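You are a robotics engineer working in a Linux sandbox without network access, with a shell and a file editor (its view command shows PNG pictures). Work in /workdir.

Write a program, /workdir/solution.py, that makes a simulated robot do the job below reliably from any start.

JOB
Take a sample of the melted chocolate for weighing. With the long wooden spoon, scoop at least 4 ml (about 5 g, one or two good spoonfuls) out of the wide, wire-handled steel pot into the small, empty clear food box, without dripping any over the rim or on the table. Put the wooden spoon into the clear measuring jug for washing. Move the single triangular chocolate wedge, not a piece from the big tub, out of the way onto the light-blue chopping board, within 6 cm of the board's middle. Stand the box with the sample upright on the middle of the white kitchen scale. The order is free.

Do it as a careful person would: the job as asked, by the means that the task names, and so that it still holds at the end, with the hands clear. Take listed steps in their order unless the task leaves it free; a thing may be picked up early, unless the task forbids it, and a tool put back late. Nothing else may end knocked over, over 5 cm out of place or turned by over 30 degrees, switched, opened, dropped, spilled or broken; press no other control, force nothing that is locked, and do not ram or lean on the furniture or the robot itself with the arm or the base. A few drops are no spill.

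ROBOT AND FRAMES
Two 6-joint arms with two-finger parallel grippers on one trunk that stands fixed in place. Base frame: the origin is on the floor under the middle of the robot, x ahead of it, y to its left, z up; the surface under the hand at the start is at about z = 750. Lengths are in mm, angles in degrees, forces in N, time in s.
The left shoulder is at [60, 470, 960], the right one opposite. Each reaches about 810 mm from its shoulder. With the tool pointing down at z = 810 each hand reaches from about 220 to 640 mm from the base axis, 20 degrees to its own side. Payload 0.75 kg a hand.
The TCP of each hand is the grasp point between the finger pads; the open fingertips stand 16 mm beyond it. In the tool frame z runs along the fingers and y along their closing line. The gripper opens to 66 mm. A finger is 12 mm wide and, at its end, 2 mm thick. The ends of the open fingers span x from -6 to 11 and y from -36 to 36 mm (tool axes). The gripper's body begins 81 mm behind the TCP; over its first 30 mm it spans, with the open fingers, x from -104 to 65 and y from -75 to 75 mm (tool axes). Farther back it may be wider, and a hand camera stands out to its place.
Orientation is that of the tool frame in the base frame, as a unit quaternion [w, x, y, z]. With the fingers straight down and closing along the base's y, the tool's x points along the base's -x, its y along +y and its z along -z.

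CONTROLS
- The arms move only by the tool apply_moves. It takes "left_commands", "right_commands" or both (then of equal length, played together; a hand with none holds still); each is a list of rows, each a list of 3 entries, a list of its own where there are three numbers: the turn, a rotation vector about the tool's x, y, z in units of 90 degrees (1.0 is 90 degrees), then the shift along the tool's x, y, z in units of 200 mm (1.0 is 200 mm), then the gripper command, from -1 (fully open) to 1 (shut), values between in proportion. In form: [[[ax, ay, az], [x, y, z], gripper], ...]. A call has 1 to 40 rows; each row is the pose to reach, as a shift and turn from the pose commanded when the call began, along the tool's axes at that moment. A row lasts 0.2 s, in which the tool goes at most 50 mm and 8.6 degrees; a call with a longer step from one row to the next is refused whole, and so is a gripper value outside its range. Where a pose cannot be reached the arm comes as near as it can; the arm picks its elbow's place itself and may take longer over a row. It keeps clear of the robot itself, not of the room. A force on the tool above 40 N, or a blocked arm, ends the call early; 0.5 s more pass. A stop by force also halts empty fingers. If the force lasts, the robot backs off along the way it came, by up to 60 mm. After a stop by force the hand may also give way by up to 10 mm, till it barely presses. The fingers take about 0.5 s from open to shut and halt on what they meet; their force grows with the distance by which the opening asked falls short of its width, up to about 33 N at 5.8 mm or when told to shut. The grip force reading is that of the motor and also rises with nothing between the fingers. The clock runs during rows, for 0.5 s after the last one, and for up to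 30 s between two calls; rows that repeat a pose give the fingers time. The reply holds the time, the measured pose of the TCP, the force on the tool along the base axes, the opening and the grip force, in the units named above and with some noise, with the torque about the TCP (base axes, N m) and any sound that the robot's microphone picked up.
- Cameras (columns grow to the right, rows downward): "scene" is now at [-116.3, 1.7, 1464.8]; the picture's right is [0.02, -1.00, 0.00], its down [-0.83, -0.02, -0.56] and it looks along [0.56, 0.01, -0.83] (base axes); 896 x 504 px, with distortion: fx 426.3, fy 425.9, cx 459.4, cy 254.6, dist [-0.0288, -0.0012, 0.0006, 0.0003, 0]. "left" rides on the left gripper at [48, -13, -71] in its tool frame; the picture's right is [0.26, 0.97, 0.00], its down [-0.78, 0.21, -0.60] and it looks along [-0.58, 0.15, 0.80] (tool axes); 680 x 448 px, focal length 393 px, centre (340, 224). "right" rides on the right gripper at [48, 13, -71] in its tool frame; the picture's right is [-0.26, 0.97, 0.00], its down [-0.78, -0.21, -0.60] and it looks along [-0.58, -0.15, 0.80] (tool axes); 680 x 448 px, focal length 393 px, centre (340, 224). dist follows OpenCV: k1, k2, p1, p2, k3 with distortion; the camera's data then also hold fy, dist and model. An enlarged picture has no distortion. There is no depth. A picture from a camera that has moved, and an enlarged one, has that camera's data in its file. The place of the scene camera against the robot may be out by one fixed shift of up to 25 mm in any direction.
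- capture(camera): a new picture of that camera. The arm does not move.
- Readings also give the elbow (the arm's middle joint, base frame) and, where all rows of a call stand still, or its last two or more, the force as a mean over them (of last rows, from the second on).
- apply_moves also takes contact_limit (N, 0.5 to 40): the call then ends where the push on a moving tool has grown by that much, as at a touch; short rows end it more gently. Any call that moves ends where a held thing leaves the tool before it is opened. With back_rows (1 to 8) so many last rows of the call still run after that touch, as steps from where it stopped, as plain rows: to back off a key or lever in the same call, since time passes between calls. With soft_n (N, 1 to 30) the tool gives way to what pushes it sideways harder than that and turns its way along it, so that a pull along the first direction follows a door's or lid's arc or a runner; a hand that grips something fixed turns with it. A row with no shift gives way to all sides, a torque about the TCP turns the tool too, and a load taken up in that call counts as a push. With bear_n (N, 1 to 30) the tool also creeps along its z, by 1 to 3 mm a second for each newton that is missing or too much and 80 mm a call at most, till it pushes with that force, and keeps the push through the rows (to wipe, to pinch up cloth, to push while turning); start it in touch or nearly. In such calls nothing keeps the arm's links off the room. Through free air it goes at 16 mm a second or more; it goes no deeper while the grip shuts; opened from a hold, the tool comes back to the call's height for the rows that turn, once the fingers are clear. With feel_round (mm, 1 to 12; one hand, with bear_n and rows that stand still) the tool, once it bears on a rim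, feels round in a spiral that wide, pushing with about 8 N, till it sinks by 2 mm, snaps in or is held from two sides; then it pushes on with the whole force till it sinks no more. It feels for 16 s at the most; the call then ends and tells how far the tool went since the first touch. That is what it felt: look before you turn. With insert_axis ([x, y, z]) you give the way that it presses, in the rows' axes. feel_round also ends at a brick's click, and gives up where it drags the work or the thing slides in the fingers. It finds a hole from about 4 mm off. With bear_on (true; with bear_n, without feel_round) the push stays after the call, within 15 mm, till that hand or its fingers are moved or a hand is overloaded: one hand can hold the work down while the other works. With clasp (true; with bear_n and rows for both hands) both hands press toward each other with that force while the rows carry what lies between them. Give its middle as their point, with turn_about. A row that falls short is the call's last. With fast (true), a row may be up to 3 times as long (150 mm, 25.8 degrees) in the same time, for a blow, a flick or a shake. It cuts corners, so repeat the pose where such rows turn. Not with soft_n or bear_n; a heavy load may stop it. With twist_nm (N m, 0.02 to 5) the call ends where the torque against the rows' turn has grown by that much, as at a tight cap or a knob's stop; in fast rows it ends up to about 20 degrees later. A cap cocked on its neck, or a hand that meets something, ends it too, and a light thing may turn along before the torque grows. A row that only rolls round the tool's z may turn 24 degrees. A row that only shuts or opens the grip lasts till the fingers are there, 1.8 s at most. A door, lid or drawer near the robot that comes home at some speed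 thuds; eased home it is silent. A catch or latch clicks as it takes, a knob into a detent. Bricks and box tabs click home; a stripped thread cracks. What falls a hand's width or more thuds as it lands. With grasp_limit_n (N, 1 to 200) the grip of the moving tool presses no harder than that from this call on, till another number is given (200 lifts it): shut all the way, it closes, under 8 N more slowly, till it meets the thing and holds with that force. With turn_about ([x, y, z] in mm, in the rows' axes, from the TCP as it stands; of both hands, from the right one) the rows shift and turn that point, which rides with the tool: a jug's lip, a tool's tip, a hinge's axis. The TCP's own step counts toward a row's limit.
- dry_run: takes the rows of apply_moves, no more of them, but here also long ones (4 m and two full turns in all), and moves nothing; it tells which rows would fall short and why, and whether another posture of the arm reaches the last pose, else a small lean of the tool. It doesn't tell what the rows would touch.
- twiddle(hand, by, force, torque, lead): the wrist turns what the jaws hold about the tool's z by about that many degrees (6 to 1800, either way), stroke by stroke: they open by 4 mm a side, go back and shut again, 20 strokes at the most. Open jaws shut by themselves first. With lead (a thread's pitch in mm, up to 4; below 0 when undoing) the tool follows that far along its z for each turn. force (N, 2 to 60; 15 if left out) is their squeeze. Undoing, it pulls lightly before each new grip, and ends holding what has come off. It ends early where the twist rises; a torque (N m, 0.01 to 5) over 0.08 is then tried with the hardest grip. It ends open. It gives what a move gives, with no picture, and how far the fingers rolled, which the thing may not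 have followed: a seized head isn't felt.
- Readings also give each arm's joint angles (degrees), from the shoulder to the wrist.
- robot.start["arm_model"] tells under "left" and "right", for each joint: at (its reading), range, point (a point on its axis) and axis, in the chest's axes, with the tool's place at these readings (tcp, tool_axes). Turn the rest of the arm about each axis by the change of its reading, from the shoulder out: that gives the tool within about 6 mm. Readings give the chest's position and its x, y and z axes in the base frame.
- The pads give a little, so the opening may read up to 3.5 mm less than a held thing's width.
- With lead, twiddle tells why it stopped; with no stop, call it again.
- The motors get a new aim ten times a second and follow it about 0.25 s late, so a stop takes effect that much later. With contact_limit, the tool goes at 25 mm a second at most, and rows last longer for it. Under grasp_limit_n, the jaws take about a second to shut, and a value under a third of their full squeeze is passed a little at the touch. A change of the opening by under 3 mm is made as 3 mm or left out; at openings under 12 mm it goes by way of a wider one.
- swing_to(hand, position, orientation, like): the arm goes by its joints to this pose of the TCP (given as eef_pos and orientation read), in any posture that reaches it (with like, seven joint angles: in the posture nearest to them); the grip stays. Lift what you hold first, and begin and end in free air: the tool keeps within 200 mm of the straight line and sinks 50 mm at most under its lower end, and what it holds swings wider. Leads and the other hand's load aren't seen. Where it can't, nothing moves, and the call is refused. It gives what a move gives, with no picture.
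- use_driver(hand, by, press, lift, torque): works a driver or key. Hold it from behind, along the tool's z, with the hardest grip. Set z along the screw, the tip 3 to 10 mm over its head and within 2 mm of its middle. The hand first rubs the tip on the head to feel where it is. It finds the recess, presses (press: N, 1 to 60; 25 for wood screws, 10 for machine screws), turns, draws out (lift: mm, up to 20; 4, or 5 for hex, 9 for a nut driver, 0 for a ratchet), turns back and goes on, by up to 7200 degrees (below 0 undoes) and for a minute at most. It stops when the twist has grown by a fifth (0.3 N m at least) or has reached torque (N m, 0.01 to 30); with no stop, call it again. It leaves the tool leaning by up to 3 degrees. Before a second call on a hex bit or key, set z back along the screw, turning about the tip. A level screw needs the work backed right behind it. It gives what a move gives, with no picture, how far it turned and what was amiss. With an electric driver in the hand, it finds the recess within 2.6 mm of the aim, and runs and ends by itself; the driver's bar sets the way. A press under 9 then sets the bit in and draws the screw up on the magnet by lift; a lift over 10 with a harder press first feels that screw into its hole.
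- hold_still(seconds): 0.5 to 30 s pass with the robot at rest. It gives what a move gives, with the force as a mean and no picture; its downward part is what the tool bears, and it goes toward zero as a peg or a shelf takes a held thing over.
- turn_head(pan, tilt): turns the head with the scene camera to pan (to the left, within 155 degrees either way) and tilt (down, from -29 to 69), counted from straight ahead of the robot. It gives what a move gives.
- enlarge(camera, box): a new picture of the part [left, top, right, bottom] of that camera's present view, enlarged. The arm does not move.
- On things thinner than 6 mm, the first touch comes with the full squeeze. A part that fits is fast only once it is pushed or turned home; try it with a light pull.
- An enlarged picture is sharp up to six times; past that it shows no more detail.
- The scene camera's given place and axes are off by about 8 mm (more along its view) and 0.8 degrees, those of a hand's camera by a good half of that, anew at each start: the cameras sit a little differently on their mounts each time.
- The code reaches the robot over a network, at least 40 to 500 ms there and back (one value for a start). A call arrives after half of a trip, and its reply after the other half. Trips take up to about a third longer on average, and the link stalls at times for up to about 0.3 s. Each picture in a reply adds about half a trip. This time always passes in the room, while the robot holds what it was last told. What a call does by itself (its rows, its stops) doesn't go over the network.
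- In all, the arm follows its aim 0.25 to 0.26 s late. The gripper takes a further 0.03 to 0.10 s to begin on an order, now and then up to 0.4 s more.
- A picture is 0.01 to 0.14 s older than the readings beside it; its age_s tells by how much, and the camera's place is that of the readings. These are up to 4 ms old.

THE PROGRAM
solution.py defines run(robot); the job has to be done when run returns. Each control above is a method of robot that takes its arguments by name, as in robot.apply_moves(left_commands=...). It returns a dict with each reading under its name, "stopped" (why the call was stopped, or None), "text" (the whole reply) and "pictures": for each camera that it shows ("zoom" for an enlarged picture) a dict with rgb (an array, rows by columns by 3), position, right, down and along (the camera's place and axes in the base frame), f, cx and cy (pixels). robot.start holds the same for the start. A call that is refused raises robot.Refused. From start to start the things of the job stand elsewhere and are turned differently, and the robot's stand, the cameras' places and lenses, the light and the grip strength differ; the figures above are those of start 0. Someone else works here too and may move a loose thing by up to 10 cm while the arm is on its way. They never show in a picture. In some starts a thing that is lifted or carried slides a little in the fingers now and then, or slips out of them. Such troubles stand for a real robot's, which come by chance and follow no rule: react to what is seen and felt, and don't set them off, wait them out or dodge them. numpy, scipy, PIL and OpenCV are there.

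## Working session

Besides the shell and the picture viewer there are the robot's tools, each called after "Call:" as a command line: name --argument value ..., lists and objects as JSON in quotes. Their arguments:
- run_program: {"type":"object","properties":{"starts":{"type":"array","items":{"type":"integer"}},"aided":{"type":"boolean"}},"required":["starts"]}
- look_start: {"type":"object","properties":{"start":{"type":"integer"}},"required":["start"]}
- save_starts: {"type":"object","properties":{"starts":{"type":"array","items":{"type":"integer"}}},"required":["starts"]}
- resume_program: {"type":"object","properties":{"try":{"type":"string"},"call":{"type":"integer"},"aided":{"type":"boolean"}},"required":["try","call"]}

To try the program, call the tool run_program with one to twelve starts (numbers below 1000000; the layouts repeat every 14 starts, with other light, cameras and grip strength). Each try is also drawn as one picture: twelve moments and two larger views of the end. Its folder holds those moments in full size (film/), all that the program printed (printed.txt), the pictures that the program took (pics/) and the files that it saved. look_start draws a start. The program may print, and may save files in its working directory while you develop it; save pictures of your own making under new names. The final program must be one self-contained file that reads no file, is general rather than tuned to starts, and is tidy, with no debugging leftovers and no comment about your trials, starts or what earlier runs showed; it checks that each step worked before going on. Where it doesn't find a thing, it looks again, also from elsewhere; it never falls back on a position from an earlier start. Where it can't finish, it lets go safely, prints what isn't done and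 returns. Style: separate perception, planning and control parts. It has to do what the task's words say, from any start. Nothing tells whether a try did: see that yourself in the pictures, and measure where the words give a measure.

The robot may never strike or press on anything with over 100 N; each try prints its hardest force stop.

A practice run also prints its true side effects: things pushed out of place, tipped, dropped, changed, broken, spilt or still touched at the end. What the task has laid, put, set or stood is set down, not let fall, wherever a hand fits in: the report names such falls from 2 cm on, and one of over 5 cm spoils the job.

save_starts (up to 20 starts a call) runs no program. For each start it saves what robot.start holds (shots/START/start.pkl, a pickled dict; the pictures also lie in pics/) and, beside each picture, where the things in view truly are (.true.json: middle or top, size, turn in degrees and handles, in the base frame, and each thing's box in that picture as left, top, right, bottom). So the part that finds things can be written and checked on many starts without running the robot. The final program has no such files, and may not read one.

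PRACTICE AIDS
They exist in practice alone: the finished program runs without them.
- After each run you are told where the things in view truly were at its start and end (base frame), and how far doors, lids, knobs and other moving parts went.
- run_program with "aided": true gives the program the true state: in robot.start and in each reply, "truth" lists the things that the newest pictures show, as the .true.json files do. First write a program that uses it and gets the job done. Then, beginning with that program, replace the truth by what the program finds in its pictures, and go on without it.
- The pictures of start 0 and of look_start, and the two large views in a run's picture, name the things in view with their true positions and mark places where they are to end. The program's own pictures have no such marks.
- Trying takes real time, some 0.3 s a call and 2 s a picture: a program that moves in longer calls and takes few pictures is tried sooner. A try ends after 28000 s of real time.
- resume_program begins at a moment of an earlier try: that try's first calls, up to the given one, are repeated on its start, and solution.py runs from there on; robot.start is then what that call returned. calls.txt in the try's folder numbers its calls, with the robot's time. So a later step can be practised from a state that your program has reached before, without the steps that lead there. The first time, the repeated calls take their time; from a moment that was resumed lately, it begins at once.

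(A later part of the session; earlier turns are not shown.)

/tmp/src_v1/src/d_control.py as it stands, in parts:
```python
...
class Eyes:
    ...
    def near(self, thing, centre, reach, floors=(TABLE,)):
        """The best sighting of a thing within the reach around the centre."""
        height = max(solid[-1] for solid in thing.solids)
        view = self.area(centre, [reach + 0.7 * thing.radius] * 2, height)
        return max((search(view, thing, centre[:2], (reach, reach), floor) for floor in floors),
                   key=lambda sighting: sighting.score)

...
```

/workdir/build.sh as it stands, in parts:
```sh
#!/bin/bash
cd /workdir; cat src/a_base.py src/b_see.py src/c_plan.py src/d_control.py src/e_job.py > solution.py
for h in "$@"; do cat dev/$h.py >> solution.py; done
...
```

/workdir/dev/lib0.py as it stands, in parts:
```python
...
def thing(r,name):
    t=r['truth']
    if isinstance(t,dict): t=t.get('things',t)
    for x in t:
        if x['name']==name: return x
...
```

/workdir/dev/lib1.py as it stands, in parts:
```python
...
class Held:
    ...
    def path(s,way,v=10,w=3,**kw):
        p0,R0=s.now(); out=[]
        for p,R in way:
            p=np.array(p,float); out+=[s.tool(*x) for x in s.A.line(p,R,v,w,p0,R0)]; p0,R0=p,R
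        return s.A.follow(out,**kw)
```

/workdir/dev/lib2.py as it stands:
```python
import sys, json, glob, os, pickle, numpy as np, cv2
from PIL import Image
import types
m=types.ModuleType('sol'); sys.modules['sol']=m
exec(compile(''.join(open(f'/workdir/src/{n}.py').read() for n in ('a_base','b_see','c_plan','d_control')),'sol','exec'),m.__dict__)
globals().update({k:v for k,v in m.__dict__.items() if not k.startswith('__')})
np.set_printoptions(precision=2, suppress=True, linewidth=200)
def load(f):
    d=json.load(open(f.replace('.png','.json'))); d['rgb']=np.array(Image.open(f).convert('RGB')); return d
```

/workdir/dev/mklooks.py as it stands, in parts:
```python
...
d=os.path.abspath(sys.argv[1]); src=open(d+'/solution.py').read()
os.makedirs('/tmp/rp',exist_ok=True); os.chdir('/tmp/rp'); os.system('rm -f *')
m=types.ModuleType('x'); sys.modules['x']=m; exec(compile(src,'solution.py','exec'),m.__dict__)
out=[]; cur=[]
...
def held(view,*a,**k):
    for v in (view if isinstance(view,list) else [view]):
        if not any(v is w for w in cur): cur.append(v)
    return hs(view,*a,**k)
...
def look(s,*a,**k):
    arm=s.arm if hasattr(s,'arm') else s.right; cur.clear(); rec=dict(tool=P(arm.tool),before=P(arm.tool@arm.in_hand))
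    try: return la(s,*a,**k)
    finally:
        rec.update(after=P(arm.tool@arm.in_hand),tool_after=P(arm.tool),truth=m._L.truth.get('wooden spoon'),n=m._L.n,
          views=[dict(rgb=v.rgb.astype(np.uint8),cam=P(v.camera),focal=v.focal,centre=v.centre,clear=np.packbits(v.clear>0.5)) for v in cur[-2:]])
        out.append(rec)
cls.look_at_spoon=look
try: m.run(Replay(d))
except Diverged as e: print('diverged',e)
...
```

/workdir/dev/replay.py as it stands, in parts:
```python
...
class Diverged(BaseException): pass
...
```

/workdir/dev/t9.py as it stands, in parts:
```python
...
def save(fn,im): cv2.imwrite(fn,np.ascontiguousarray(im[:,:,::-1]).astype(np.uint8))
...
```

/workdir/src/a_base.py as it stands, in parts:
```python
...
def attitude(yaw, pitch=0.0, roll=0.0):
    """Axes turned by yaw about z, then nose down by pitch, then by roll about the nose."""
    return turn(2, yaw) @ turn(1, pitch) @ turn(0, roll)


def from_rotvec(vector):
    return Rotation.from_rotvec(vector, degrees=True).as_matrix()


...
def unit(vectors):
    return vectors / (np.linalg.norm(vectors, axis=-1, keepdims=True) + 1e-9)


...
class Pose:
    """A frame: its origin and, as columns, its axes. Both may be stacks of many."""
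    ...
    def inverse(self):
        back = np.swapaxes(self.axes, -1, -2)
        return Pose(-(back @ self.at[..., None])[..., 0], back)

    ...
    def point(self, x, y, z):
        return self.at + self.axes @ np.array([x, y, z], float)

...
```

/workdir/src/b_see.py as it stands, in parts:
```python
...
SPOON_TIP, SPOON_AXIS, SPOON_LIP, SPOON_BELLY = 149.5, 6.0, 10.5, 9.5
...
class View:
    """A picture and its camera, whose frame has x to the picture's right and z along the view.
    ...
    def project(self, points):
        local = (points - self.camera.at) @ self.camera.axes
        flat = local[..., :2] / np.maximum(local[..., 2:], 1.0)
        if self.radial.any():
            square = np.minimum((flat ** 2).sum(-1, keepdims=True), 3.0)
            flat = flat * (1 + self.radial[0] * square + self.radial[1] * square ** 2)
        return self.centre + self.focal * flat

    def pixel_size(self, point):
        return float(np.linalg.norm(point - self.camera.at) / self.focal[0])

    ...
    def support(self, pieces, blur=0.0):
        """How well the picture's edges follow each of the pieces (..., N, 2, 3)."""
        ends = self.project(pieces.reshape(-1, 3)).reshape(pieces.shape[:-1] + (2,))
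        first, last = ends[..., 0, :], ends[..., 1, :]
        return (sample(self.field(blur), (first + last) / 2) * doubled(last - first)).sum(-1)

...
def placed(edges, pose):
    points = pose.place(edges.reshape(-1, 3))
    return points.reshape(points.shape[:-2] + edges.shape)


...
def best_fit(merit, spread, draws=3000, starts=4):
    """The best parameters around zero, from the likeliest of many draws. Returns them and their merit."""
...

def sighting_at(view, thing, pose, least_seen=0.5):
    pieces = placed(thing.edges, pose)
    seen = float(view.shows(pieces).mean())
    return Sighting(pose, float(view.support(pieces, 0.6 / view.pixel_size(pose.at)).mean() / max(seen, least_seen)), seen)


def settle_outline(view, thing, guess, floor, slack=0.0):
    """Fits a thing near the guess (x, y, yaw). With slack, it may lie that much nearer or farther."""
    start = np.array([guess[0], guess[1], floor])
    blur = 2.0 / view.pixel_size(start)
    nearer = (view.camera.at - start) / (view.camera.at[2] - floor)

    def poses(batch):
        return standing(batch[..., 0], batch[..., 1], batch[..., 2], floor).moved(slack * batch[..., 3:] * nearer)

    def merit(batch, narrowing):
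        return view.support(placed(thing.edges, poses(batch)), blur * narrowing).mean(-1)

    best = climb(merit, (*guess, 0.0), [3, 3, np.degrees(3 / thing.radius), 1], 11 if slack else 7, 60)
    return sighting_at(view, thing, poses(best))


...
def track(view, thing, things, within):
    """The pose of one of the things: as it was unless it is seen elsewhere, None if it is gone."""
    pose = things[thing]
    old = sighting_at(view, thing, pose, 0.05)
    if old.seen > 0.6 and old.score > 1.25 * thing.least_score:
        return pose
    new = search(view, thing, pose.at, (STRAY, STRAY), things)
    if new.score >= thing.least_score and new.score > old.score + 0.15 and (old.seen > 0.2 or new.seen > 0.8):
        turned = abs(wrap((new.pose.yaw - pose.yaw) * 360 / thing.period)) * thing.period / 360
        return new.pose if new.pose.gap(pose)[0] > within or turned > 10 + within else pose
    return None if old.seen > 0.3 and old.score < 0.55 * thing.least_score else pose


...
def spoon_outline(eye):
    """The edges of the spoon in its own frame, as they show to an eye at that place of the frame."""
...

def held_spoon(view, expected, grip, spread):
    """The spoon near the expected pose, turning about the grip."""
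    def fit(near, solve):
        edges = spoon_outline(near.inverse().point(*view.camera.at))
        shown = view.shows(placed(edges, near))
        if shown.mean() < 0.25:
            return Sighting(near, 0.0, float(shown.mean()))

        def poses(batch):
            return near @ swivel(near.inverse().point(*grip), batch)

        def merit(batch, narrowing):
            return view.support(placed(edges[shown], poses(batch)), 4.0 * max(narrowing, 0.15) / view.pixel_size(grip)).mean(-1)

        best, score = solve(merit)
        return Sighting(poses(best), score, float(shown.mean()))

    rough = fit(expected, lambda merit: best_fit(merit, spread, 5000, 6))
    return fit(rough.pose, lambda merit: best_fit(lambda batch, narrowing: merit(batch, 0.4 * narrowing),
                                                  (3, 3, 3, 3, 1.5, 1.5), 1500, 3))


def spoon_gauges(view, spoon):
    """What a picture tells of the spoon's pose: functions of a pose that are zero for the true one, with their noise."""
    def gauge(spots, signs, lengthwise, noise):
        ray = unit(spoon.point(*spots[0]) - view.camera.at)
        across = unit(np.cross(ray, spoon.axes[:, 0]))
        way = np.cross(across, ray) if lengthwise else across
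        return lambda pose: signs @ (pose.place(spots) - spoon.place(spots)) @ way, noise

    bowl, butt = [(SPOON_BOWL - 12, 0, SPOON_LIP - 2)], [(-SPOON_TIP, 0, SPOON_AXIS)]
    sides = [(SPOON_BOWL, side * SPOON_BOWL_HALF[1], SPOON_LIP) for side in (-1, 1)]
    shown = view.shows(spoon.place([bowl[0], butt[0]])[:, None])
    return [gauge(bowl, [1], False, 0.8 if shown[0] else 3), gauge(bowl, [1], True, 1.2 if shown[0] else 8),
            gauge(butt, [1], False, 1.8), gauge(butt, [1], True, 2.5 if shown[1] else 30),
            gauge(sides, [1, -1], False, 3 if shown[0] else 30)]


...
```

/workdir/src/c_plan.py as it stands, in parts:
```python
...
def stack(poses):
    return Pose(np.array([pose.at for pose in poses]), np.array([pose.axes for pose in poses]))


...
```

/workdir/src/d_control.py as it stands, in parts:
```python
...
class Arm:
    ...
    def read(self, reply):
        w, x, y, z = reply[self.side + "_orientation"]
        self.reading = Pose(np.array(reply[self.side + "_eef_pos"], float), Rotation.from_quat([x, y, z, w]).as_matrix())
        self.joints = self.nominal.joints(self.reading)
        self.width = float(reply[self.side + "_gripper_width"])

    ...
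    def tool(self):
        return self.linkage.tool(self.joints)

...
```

```bash
cd /workdir; python3 - <<'E'
import re
s=open('src/b_see.py').read()
a=s.index('def held_spoon('); b=s.index('def spoon_gauges(')
new='''def fit_spoon(views, near, pivot, spread, blur, draws):
    """The pose of the spoon that the views bear out best, moved from a near one along the pivot's axes."""
    outlines = [spoon_outline(near.inverse().point(*view.camera.at)) for view in views]
    inner = pivot.inverse() @ near

    def poses(batch):
        return pivot @ Pose(batch[..., :3], from_rotvec(batch[..., 3:])) @ inner

    def merit(batch, narrowing):
        spoons = poses(batch)
        return sum(view.support(placed(edges, spoons), max(blur * narrowing, 0.6) / view.pixel_size(pivot.at)).mean(-1)
                   for view, edges in zip(views, outlines))

    return poses(best_fit(merit, spread, draws, 1 + draws // 1000)[0])


def held_spoon(views, expected, tool, spread):
    """The spoon as each view shows it. The spread tells how far it may have slid and turned in the fingers."""
    along = expected.axes[:, 0]
    normal = unit(np.cross(along, tool.axes[:, 1]))
    grip = expected.point((tool.point(0, 0, 12) - expected.at) @ along, 0, SPOON_AXIS)
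    pivot = Pose(grip, np.stack([along, np.cross(normal, along), normal], 1))
    rough = fit_spoon(views, expected, pivot, spread, 4.0, int(300 * spread[4]) + 1500)
    sightings = []
    for view in views:
        pose = fit_spoon([view], rough, Pose(grip, rough.axes), (3, 3, 3, 4, 1.5, 1.5), 2.0, 2000)
        sightings.append(sighting_of(view, spoon_outline(pose.inverse().point(*view.camera.at)), pose, 0.25))
    return sightings


'''
s=s[:a]+new+s[b:]
s=s.replace('''def sighting_at(view, thing, pose, least_seen=0.5):
    pieces = placed(thing.edges, pose)
''','''def sighting_of(view, edges, pose, least_seen=0.5):
    pieces = placed(edges, pose)
''').replace('sighting_at(view, thing, poses(best))','sighting_of(view, thing.edges, poses(best))').replace('sighting_at(view, thing, pose, 0.05)','sighting_of(view, thing.edges, pose, 0.05)')
open('src/b_see.py','w').write(s)
E
grep -n sighting_at src/*.py; cat > dev/tlook.py <<'E'
exec(open('/workdir/dev/lib2.py').read()); import time
def mkview(v):
    w=View(dict(rgb=v['rgb'],position=v['cam'][0],right=v['cam'][1][:,0],down=v['cam'][1][:,1],along=v['cam'][1][:,2],f=v['focal'][0],fy=v['focal'][1],cx=v['centre'][0],cy=v['centre'][1]))
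    w.clear=np.unpackbits(v['clear'])[:w.clear.size].reshape(w.clear.shape).astype(np.float32); return w
def looks(name): return pickle.load(open(f'/workdir/data/looks_{name}.pkl','rb'))
tip=lambda p:p.point(SPOON_TIP,0,6)
tilt=lambda p:np.degrees(np.arccos(p.axes[2,2]))
def slipped(sp,tool,slide,roll,pitch):
    along=sp.axes[:,0]; n=unit(np.cross(along,tool.axes[:,1])); g=sp.point((tool.point(0,0,12)-sp.at)@along,0,6); pv=Pose(g,np.stack([along,np.cross(n,along),n],1))
    sg=np.sign(n@sp.axes[:,2])
    return pv@Pose(np.array([slide,0,0.]),attitude(0,sg*pitch,roll))@pv.inverse()@sp
if __name__=='__main__':
  for name in sys.argv[1:]:
    for k,r in enumerate(looks(name)):
        if len(r['views'])<2: continue
        vs=[mkview(v) for v in r['views']]; tool=Pose(*r['tool']); b=Pose(*r['before']); a=Pose(*r['after']); out=f"{name[-7:]} {k} true tilt {r['truth']['tilt']}"
        for sp in ((6,5,5,5,4,2),(12,6,6,12,20,3)):
            t0=time.time(); ss=held_spoon(vs,b,tool,sp)
            out+=f" | {time.time()-t0:.1f}s "+' '.join(f"{s.score:.2f}/{s.seen:.2f} t{tilt(s.pose):.0f} d{np.linalg.norm(tip(s.pose)-tip(a)):.0f}" for s in ss)
        print(out,flush=True)
E
timeout 500 python3 dev/tlook.py 021_start14 019_start15 023_start15 021_start25
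```

```text
start14 0 true tilt 25 | 0.6s 0.19/0.32 t10 d42 0.85/0.81 t11 d40 | 0.7s 0.18/0.47 t9 d40 0.78/0.81 t11 d40
start14 1 true tilt 59 | 0.5s 0.20/0.61 t42 d65 0.48/0.81 t41 d65 | 0.8s 0.24/0.61 t41 d64 0.49/0.81 t40 d66
start14 2 true tilt 22 | 0.5s 0.69/0.18 t2 d31 0.57/0.80 t3 d32 | 0.7s 0.41/0.15 t19 d29 0.65/0.85 t18 d29
start14 3 true tilt 29 | 0.6s 0.23/0.34 t11 d20 0.80/0.73 t11 d15 | 0.9s 0.35/0.44 t10 d37 0.83/0.74 t10 d28
start14 4 true tilt 32 | 0.6s 0.36/0.64 t1 d59 0.60/0.92 t3 d50 | 0.8s 0.36/0.44 t12 d48 0.79/0.81 t12 d47
start14 5 true tilt 30 | 0.5s 0.38/0.43 t2 d26 0.69/0.87 t5 d26 | 0.8s 0.20/0.30 t12 d22 0.79/0.91 t13 d21
start14 6 true tilt 29 | 0.5s 0.00/0.06 t6 d13 0.85/0.59 t6 d18 | 0.8s 0.00/0.00 t15 d48 0.91/0.69 t15 d49
start14 7 true tilt 35 | 0.5s 0.33/0.10 t6 d14 0.75/0.44 t7 d15 | 0.9s 0.34/0.11 t20 d35 0.73/0.53 t21 d41
start14 8 true tilt 36 | 0.6s 0.31/0.10 t5 d15 0.76/0.45 t5 d21 | 0.9s 0.27/0.08 t9 d36 0.57/0.66 t9 d37
start14 9 true tilt 52 | 0.6s 0.82/0.26 t36 d25 0.56/0.52 t32 d29 | 0.8s 0.87/0.24 t37 d29 0.54/0.51 t35 d29
start14 10 true tilt 36 | 0.5s 0.54/0.22 t6 d44 0.71/0.66 t8 d44 | 0.8s 0.29/0.13 t9 d57 0.82/0.73 t6 d60
start14 11 true tilt 63 | 0.6s 0.40/0.47 t40 d25 0.08/0.24 t39 d22 | 0.8s 0.18/0.33 t6 d133 0.44/0.45 t6 d132
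start14 12 true tilt 48 | 0.5s 0.05/0.60 t7 d121 0.73/0.29 t7 d120 | 0.8s 0.18/0.58 t11 d154 0.64/0.30 t11 d155
start14 13 true tilt 57 | 0.6s 0.14/0.05 t50 d10 0.96/0.70 t50 d10 | 0.9s 0.50/0.15 t49 d23 0.95/0.68 t50 d23
start15 0 true tilt 10 | 0.6s 0.22/0.37 t4 d18 1.19/0.64 t5 d10 | 0.9s 0.37/0.40 t3 d33 1.16/0.66 t5 d29
start15 1 true tilt 38 | 0.6s 0.66/0.35 t33 d31 0.75/0.99 t35 d15 | 0.8s 0.79/0.40 t42 d35 0.64/0.99 t44 d33
start15 2 true tilt 10 | 0.5s 0.75/0.25 t6 d28 0.96/0.58 t8 d22 | 0.7s 0.69/0.28 t9 d35 0.87/0.57 t9 d31
start15 3 true tilt 8 | 0.5s 0.54/0.23 t3 d12 1.07/0.59 t5 d9 | 0.7s 0.50/0.14 t14 d22 0.88/0.59 t14 d23
start15 4 true tilt 11 | 0.5s 0.32/0.19 t16 d19 0.62/0.83 t16 d33 | 0.7s 0.26/0.13 t18 d38 0.59/0.84 t18 d36
start15 0 true tilt 2 | 0.5s 0.30/0.26 t6 d15 1.05/0.73 t8 d4 | 0.8s 0.28/0.35 t8 d27 1.02/0.75 t8 d26
start15 1 true tilt 37 | 0.5s 0.64/0.24 t33 d39 1.11/0.91 t35 d19 | 0.8s 0.62/0.24 t33 d37 1.12/0.91 t36 d18
start15 2 true tilt 34 | 0.5s 0.16/0.16 t34 d18 1.06/0.91 t33 d5 | 0.8s 0.25/0.25 t34 d20 1.06/0.91 t33 d6
start15 3 true tilt 36 | 0.5s 0.28/0.16 t34 d27 1.07/0.91 t34 d22 | 0.8s 0.28/0.16 t34 d27 1.07/0.91 t34 d23
start15 4 true tilt 35 | 0.5s 0.14/0.17 t33 d14 1.12/0.90 t35 d4 | 0.8s 0.24/0.14 t34 d25 1.11/0.90 t34 d18
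start15 5 true tilt 37 | 0.5s 0.59/0.21 t34 d26 1.07/0.90 t35 d13 | 0.8s 0.32/0.21 t32 d32 1.07/0.90 t35 d17
start15 6 true tilt 37 | 0.5s 0.55/0.24 t32 d39 1.08/0.89 t35 d24 | 0.8s 0.56/0.24 t31 d39 1.06/0.90 t34 d28
start15 7 true tilt 36 | 0.5s 0.23/0.14 t34 d25 1.08/0.91 t34 d19 | 0.9s 0.23/0.14 t34 d25 1.08/0.91 t34 d20
start25 0 true tilt 2 | 0.6s 0.33/0.31 t10 d17 0.85/0.79 t11 d10 | 0.8s 0.38/0.24 t6 d16 0.99/0.78 t7 d5
start25 1 true tilt 36 | 0.6s 0.45/0.24 t36 d16 1.10/0.90 t36 d8 | 0.8s 0.37/0.17 t34 d15 1.09/0.90 t37 d16
start25 2 true tilt 3 | 0.5s 0.59/0.27 t0 d23 0.99/0.64 t1 d20 | 0.8s 0.67/0.24 t3 d34 0.97/0.64 t3 d32
start25 3 true tilt 5 | 0.5s 0.45/0.19 t1 d24 1.01/0.63 t2 d14 | 0.8s 0.51/0.20 t1 d30 1.00/0.63 t1 d19
start25 4 true tilt 4 | 0.5s 0.56/0.22 t2 d24 1.03/0.67 t4 d28 | 0.8s 0.26/0.42 t24 d47 0.56/0.66 t21 d51
start25 5 true tilt 3 | 0.5s 0.61/0.29 t4 d21 1.13/0.63 t2 d2 | 0.8s 0.25/0.47 t22 d62 0.55/0.81 t22 d69
start25 6 true tilt 4 | 0.5s 0.30/0.16 t2 d11 1.16/0.66 t1 d12 | 0.8s 0.29/0.16 t2 d11 1.05/0.73 t1 d13
start25 7 true tilt 36 | 0.6s 0.42/0.21 t34 d26 0.96/0.88 t35 d18 | 0.8s 0.36/0.28 t32 d25 1.09/0.85 t36 d7
start25 8 true tilt 6 | 0.5s 0.56/0.29 t6 d35 1.13/0.65 t7 d33 | 0.8s 0.69/0.21 t10 d46 1.09/0.65 t9 d44
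start25 9 true tilt 4 | 0.5s 0.42/0.26 t3 d16 1.10/0.66 t1 d12 | 0.8s 0.46/0.30 t2 d29 1.09/0.66 t1 d20
start25 10 true tilt 5 | 0.5s 0.60/0.30 t3 d22 1.12/0.64 t2 d11 | 0.8s 0.21/0.51 t22 d66 0.50/0.82 t22 d69
start25 11 true tilt 4 | 0.5s 0.58/0.29 t3 d20 1.05/0.63 t2 d20 | 0.8s 0.24/0.46 t22 d58 0.51/0.82 t22 d62
start25 12 true tilt 6 | 0.6s 0.63/0.25 t4 d18 1.03/0.67 t6 d16 | 0.8s 0.63/0.23 t6 d22 0.89/0.76 t7 d22
start25 13 true tilt 36 | 0.6s 0.76/0.24 t35 d15 1.09/0.87 t36 d10 | 0.9s 0.60/0.22 t34 d15 1.09/0.87 t36 d12
start25 14 true tilt 5 | 0.5s 0.63/0.25 t5 d30 1.04/0.65 t5 d29 | 0.8s 0.64/0.24 t5 d33 1.04/0.65 t5 d29
start25 15 true tilt 4 | 0.5s 0.42/0.23 t1 d23 1.06/0.64 t1 d17 | 0.8s 0.42/0.30 t2 d28 1.06/0.65 t1 d23
start25 16 true tilt 5 | 0.5s 0.59/0.24 t1 d25 1.07/0.64 t3 d15 | 0.8s 0.27/0.42 t21 d51 0.52/0.81 t22 d54
start25 17 true tilt 5 | 0.5s 0.63/0.27 t3 d27 1.02/0.62 t3 d16 | 0.8s 0.28/0.44 t22 d57 0.51/0.82 t23 d63
start25 18 true tilt 5 | 0.5s 0.31/0.12 t0 d13 1.18/0.67 t2 d11 | 0.8s 0.32/0.12 t0 d14 1.11/0.70 t1 d12
start25 19 true tilt 36 | 0.5s 0.31/0.14 t32 d15 1.10/0.86 t35 d2 | 0.8s 0.19/0.04 t37 d21 1.09/0.86 t37 d17
start25 20 true tilt 6 | 0.5s 0.59/0.26 t4 d26 1.08/0.64 t4 d15 | 0.8s 0.62/0.26 t7 d41 1.03/0.65 t7 d36
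start25 21 true tilt 6 | 0.5s 0.58/0.28 t5 d27 1.07/0.64 t6 d16 | 0.7s 0.58/0.29 t7 d34 1.04/0.65 t7 d30
start25 22 true tilt 5 | 0.5s -0.00/0.00 t4 d6 1.22/0.73 t4 d9 | 0.8s 0.23/0.63 t26 d65 0.59/0.78 t25 d67
start25 23 true tilt 4 | 0.5s 0.08/0.04 t4 d6 1.24/0.72 t4 d9 | 0.8s 0.25/0.72 t25 d71 0.55/0.77 t25 d72
start25 24 true tilt 5 | 0.5s 0.26/0.12 t0 d13 1.17/0.67 t2 d12 | 0.8s 0.25/0.15 t1 d12 1.06/0.73 t1 d11
start25 25 true tilt 36 | 0.6s 0.37/0.17 t33 d14 1.08/0.87 t35 d1 | 0.8s 0.34/0.18 t33 d14 1.09/0.86 t37 d11
```

```bash
cd /workdir; python3 - <<'E'
s=open('dev/mklooks.py').read()
s=s.replace("if not any(v is w for w in cur): cur.append(v)","if not any(v is w for w in cur): cur.append(v); v.clear0=v.clear.copy()").replace("v.clear>0.5","v.clear0>0.5")
s=s.replace("        out.append(rec)\n","        out.append(rec)\n        if len(sys.argv)>2 and len(out)>=int(sys.argv[2]): raise Diverged('enough')\n")
s=s.replace("os.makedirs('/tmp/rp',exist_ok=True); os.chdir('/tmp/rp'); os.system('rm -f *')","w='/tmp/rp_'+os.path.basename(d); os.makedirs(w,exist_ok=True); os.chdir(w); os.system('rm -f *')")
open('dev/mklooks.py','w').write(s)
E
export OMP_NUM_THREADS=1 OPENBLAS_NUM_THREADS=1
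(python3 dev/mklooks.py runs/021_start14 14; python3 dev/mklooks.py runs/023_start15 3) 2>&1 | tail -3 & python3 dev/mklooks.py runs/021_start25 16 2>&1 | tail -1; wait; timeout 300 python3 dev/tlook.py 021_start14 023_start15 021_start25
```

```text
/workdir/runs/021_start25 16
/workdir/runs/021_start14 14
diverged enough
/workdir/runs/023_start15 3
start14 0 true tilt 25 | 0.5s 0.25/0.77 t11 d39 0.87/0.80 t11 d40 | 0.8s 1.24/0.65 t21 d91 1.14/0.69 t22 d94
start14 1 true tilt 59 | 0.5s 0.66/0.91 t53 d44 0.91/0.95 t52 d44 | 0.8s 0.90/0.90 t55 d51 0.94/0.96 t55 d49
start14 2 true tilt 22 | 0.5s 0.57/0.54 t5 d32 0.57/0.79 t3 d32 | 0.7s 0.98/0.49 t18 d62 1.07/0.66 t17 d63
start14 3 true tilt 29 | 0.5s 0.51/0.69 t14 d33 0.71/0.79 t17 d35 | 0.7s 0.41/0.69 t20 d11 0.87/0.72 t20 d15
start14 4 true tilt 32 | 0.5s 0.59/0.62 t14 d23 0.51/0.85 t5 d20 | 0.7s 0.41/0.61 t21 d17 0.85/0.80 t19 d18
start14 5 true tilt 30 | 0.5s 0.73/0.53 t11 d27 0.67/0.66 t7 d26 | 0.7s 0.43/0.56 t18 d22 0.79/0.91 t18 d22
start14 6 true tilt 29 | 0.5s 0.35/0.27 t8 d8 0.85/0.56 t10 d5 | 0.7s 0.00/0.00 t15 d48 0.91/0.69 t15 d49
start14 7 true tilt 35 | 0.5s 0.47/0.40 t7 d18 0.77/0.46 t6 d18 | 0.7s 0.57/0.44 t21 d14 0.77/0.46 t21 d20
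start14 8 true tilt 36 | 0.5s 0.63/0.37 t8 d27 0.99/0.34 t10 d29 | 0.7s 0.65/0.36 t9 d29 0.94/0.38 t13 d32
start14 9 true tilt 52 | 0.5s 0.82/0.26 t36 d25 0.56/0.52 t32 d29 | 0.8s 0.87/0.24 t37 d29 0.54/0.51 t35 d29
start14 10 true tilt 36 | 0.5s 0.36/0.41 t12 d48 0.72/0.66 t8 d45 | 0.8s 0.38/0.33 t3 d36 0.69/0.80 t4 d39
start14 11 true tilt 63 | 0.5s 0.40/0.47 t40 d25 0.08/0.24 t39 d22 | 0.8s 0.18/0.33 t6 d133 0.44/0.45 t6 d132
start14 12 true tilt 48 | 0.5s 0.05/0.60 t7 d121 0.73/0.29 t7 d120 | 0.7s 0.18/0.59 t11 d154 0.64/0.30 t11 d154
start14 13 true tilt 57 | 0.5s 0.70/0.65 t52 d4 0.95/0.70 t51 d6 | 0.8s 0.85/0.63 t50 d32 1.01/0.66 t51 d28
start15 0 true tilt 2 | 0.5s 1.14/0.80 t8 d8 1.04/0.73 t7 d1 | 0.8s 1.14/0.80 t8 d8 1.05/0.73 t8 d4
start15 1 true tilt 37 | 0.5s 1.12/0.93 t36 d3 1.02/0.97 t36 d5 | 0.8s 1.12/0.93 t36 d7 1.02/0.97 t36 d8
start15 2 true tilt 34 | 0.5s 1.07/0.94 t33 d2 1.05/0.91 t33 d2 | 0.8s 1.07/0.94 t33 d4 1.06/0.91 t33 d6
start25 0 true tilt 2 | 0.5s 1.17/0.90 t8 d2 0.97/0.80 t8 d4 | 0.7s 1.17/0.90 t8 d3 0.97/0.80 t8 d5
start25 1 true tilt 36 | 0.5s 1.21/0.90 t36 d4 1.10/0.91 t36 d1 | 0.8s 1.21/0.90 t36 d4 1.12/0.90 t36 d1
start25 2 true tilt 3 | 0.5s 1.18/0.77 t3 d5 1.02/0.62 t1 d4 | 0.8s 1.18/0.77 t3 d5 1.03/0.62 t1 d4
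start25 3 true tilt 5 | 0.5s 1.16/0.77 t3 d1 1.01/0.63 t3 d3 | 0.7s 1.16/0.77 t3 d1 1.01/0.63 t3 d3
start25 4 true tilt 4 | 0.5s 1.24/0.76 t0 d1 1.11/0.67 t1 d2 | 0.8s 1.24/0.76 t0 d1 1.11/0.67 t1 d2
start25 5 true tilt 3 | 0.5s 1.25/0.76 t1 d1 1.14/0.63 t3 d3 | 0.7s 1.25/0.76 t1 d1 1.14/0.63 t3 d3
start25 6 true tilt 4 | 0.5s 1.19/0.76 t2 d1 1.16/0.66 t2 d3 | 0.8s 1.19/0.76 t2 d1 1.16/0.66 t2 d3
start25 7 true tilt 36 | 0.5s 1.23/0.91 t35 d3 1.08/0.87 t35 d1 | 0.8s 1.23/0.91 t35 d4 1.08/0.87 t35 d2
start25 8 true tilt 6 | 0.5s 1.26/0.76 t5 d1 1.14/0.63 t5 d3 | 0.8s 1.26/0.76 t5 d1 1.14/0.63 t5 d3
start25 9 true tilt 4 | 0.5s 1.17/0.76 t2 d1 1.08/0.65 t1 d6 | 0.8s 1.17/0.76 t2 d1 1.08/0.65 t1 d5
start25 10 true tilt 5 | 0.5s 1.23/0.77 t2 d3 1.15/0.63 t2 d5 | 0.8s 1.23/0.77 t2 d3 1.15/0.63 t2 d5
start25 11 true tilt 4 | 0.5s 1.23/0.76 t1 d1 1.11/0.63 t2 d1 | 0.8s 1.23/0.76 t1 d1 1.11/0.63 t2 d1
start25 12 true tilt 6 | 0.5s 1.22/0.76 t5 d2 0.88/0.76 t5 d2 | 0.8s 1.23/0.76 t5 d2 0.88/0.76 t5 d2
start25 13 true tilt 36 | 0.6s 1.20/0.91 t35 d3 1.10/0.87 t35 d2 | 0.8s 1.20/0.91 t35 d3 1.10/0.87 t35 d3
start25 14 true tilt 5 | 0.5s 1.17/0.75 t3 d1 1.06/0.64 t3 d1 | 0.8s 1.17/0.75 t3 d1 1.06/0.64 t3 d1
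start25 15 true tilt 4 | 0.5s 1.16/0.76 t1 d0 1.06/0.64 t1 d3 | 0.8s 1.16/0.76 t1 d0 1.06/0.64 t1 d3
```

```bash
cd /workdir; cat > /tmp/v.py <<'E'
exec(open('/workdir/dev/tlook.py').read().split("if __name__")[0])
L=looks('021_start25'); ims=[]
for k in (2,3,8,9,14,15):
    r=L[k]; v=mkview(r['views'][0]); a=Pose(*r['after']); c=v.project(a.point(107,0,8)); h=int(85/v.pixel_size(a.at))
    im=cv2.getRectSubPix(v.rgb.astype(np.uint8),(2*h,2*h),tuple(map(float,c))); ims.append(cv2.resize(im,(420,420)))
    w=mkview(r['views'][1]); c=w.project(a.point(107,0,8)); h=int(85/w.pixel_size(a.at)); im=cv2.getRectSubPix(w.rgb.astype(np.uint8),(2*h,2*h),tuple(map(float,c)))[::-1,::-1]; ims.append(cv2.resize(im,(420,420)))
Image.fromarray(np.vstack([np.hstack(ims[i:i+4]) for i in (0,4,8)])).save('/tmp/m.png')
E
python3 /tmp/v.py; grep -E "^(9[5-9]|10[0-5]|12[0-9]|130) " runs/021_start25/log.txt | cut -c1-150; grep -h TRIAL runs/023_start15/say.txt | cut -c1-220
```

```text
97 146.3 apply_moves right rows 11 {} p [341.7, -108.3, 890.5] F [2.2, 3.4, 5.7] w 11.2 22.8  | 
98 149.9 apply_moves right rows 15 {} p [310.6, -131.5, 837.3] F [11.8, 13.8, -6.4] w 11.1 23.1  | 
101 151.5 apply_moves right rows 1 {} p [311.1, -131.1, 846.2] F [-2.7, 0.1, -8.8] w 11.1 23.0  | 
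102 156.1 apply_moves right rows 20 {} p [312.7, -130.2, 848.7] F [-0.5, 1.5, -9.2] w 10.8 23.1  | 
103 157.1 apply_moves right rows 2 {} p [310.8, -132.4, 841.8] F [11.0, 12.0, -4.5] w 10.8 23.0  | 
122 194.4 apply_moves right rows 12 {} p [338.6, -106.3, 891.5] F [2.9, 3.5, 4.6] w 11.2 23.4  | 
123 198.0 apply_moves right rows 15 {} p [312.5, -126.4, 848.1] F [11.6, 13.3, -4.5] w 10.7 22.9  | 
126 199.7 apply_moves right rows 2 {} p [311.2, -128.3, 848.6] F [10.3, 14.4, -5.7] w 10.7 23.3  | 
127 204.3 apply_moves right rows 20 {} p [310.6, -128.6, 848.6] F [8.4, 10.4, -5.9] w 10.7 23.3  | 
128 205.5 apply_moves right rows 3 {} p [310.0, -127.9, 849.7] F [9.7, 12.9, -5.7] w 10.7 23.0  | 
[45 74s] TRIAL 0 ((31, 13, 36),) est tip [29.8 -0.3  8. ] 36.3 est centre z 848.2 true [440.0, -122.0, 848.0] 37 pot ([529.0, -50.0, 784.0], 90.0, 0)
[56 102s] TRIAL 1 ((31, 13, 36),) est tip [31.   4.  11.3] 35.9 est centre z 850.5 true [438.0, -121.0, 851.0] 36 pot ([529.0, -50.0, 784.0], 90.0, 0)
[66 126s] TRIAL 2 ((31, 9, 36),) est tip [31.6  2.3  5.5] 36.0 est centre z 845.0 true [439.0, -121.0, 844.0] 36 pot ([529.0, -50.0, 784.0], 90.0, 0)
[76 151s] TRIAL 3 ((38, 22, 29), (43, 22, 26)) est tip [42.   1.7 16.5] 26.6 est centre z 835.3 true [438.0, -125.0, 835.0] 27 pot ([529.0, -50.0, 784.0], 90.0, 0)
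[86 174s] TRIAL 4 ((24, 6, 42),) est tip [23.8  1.   4.2] 42.2 est centre z 856.1 true [441.0, -119.0, 856.0] 43 pot ([529.0, -50.0, 784.0], 90.0, 0)
[96 200s] TRIAL 5 ((31, 11, 36), (37, 12, 31)) est tip [34.2  0.9  4.6] 31.5 est centre z 834.5 true [439.0, -124.0, 837.0] 31 pot ([529.0, -50.0, 784.0], 90.0, 0)
[106 225s] TRIAL 6 ((31, 4, 36),) est tip [28.8  0.6 -1.1] 36.6 est centre z 839.5 true [439.0, -122.0, 841.0] 36 pot ([529.0, -50.0, 784.0], 90.0, 0)
```

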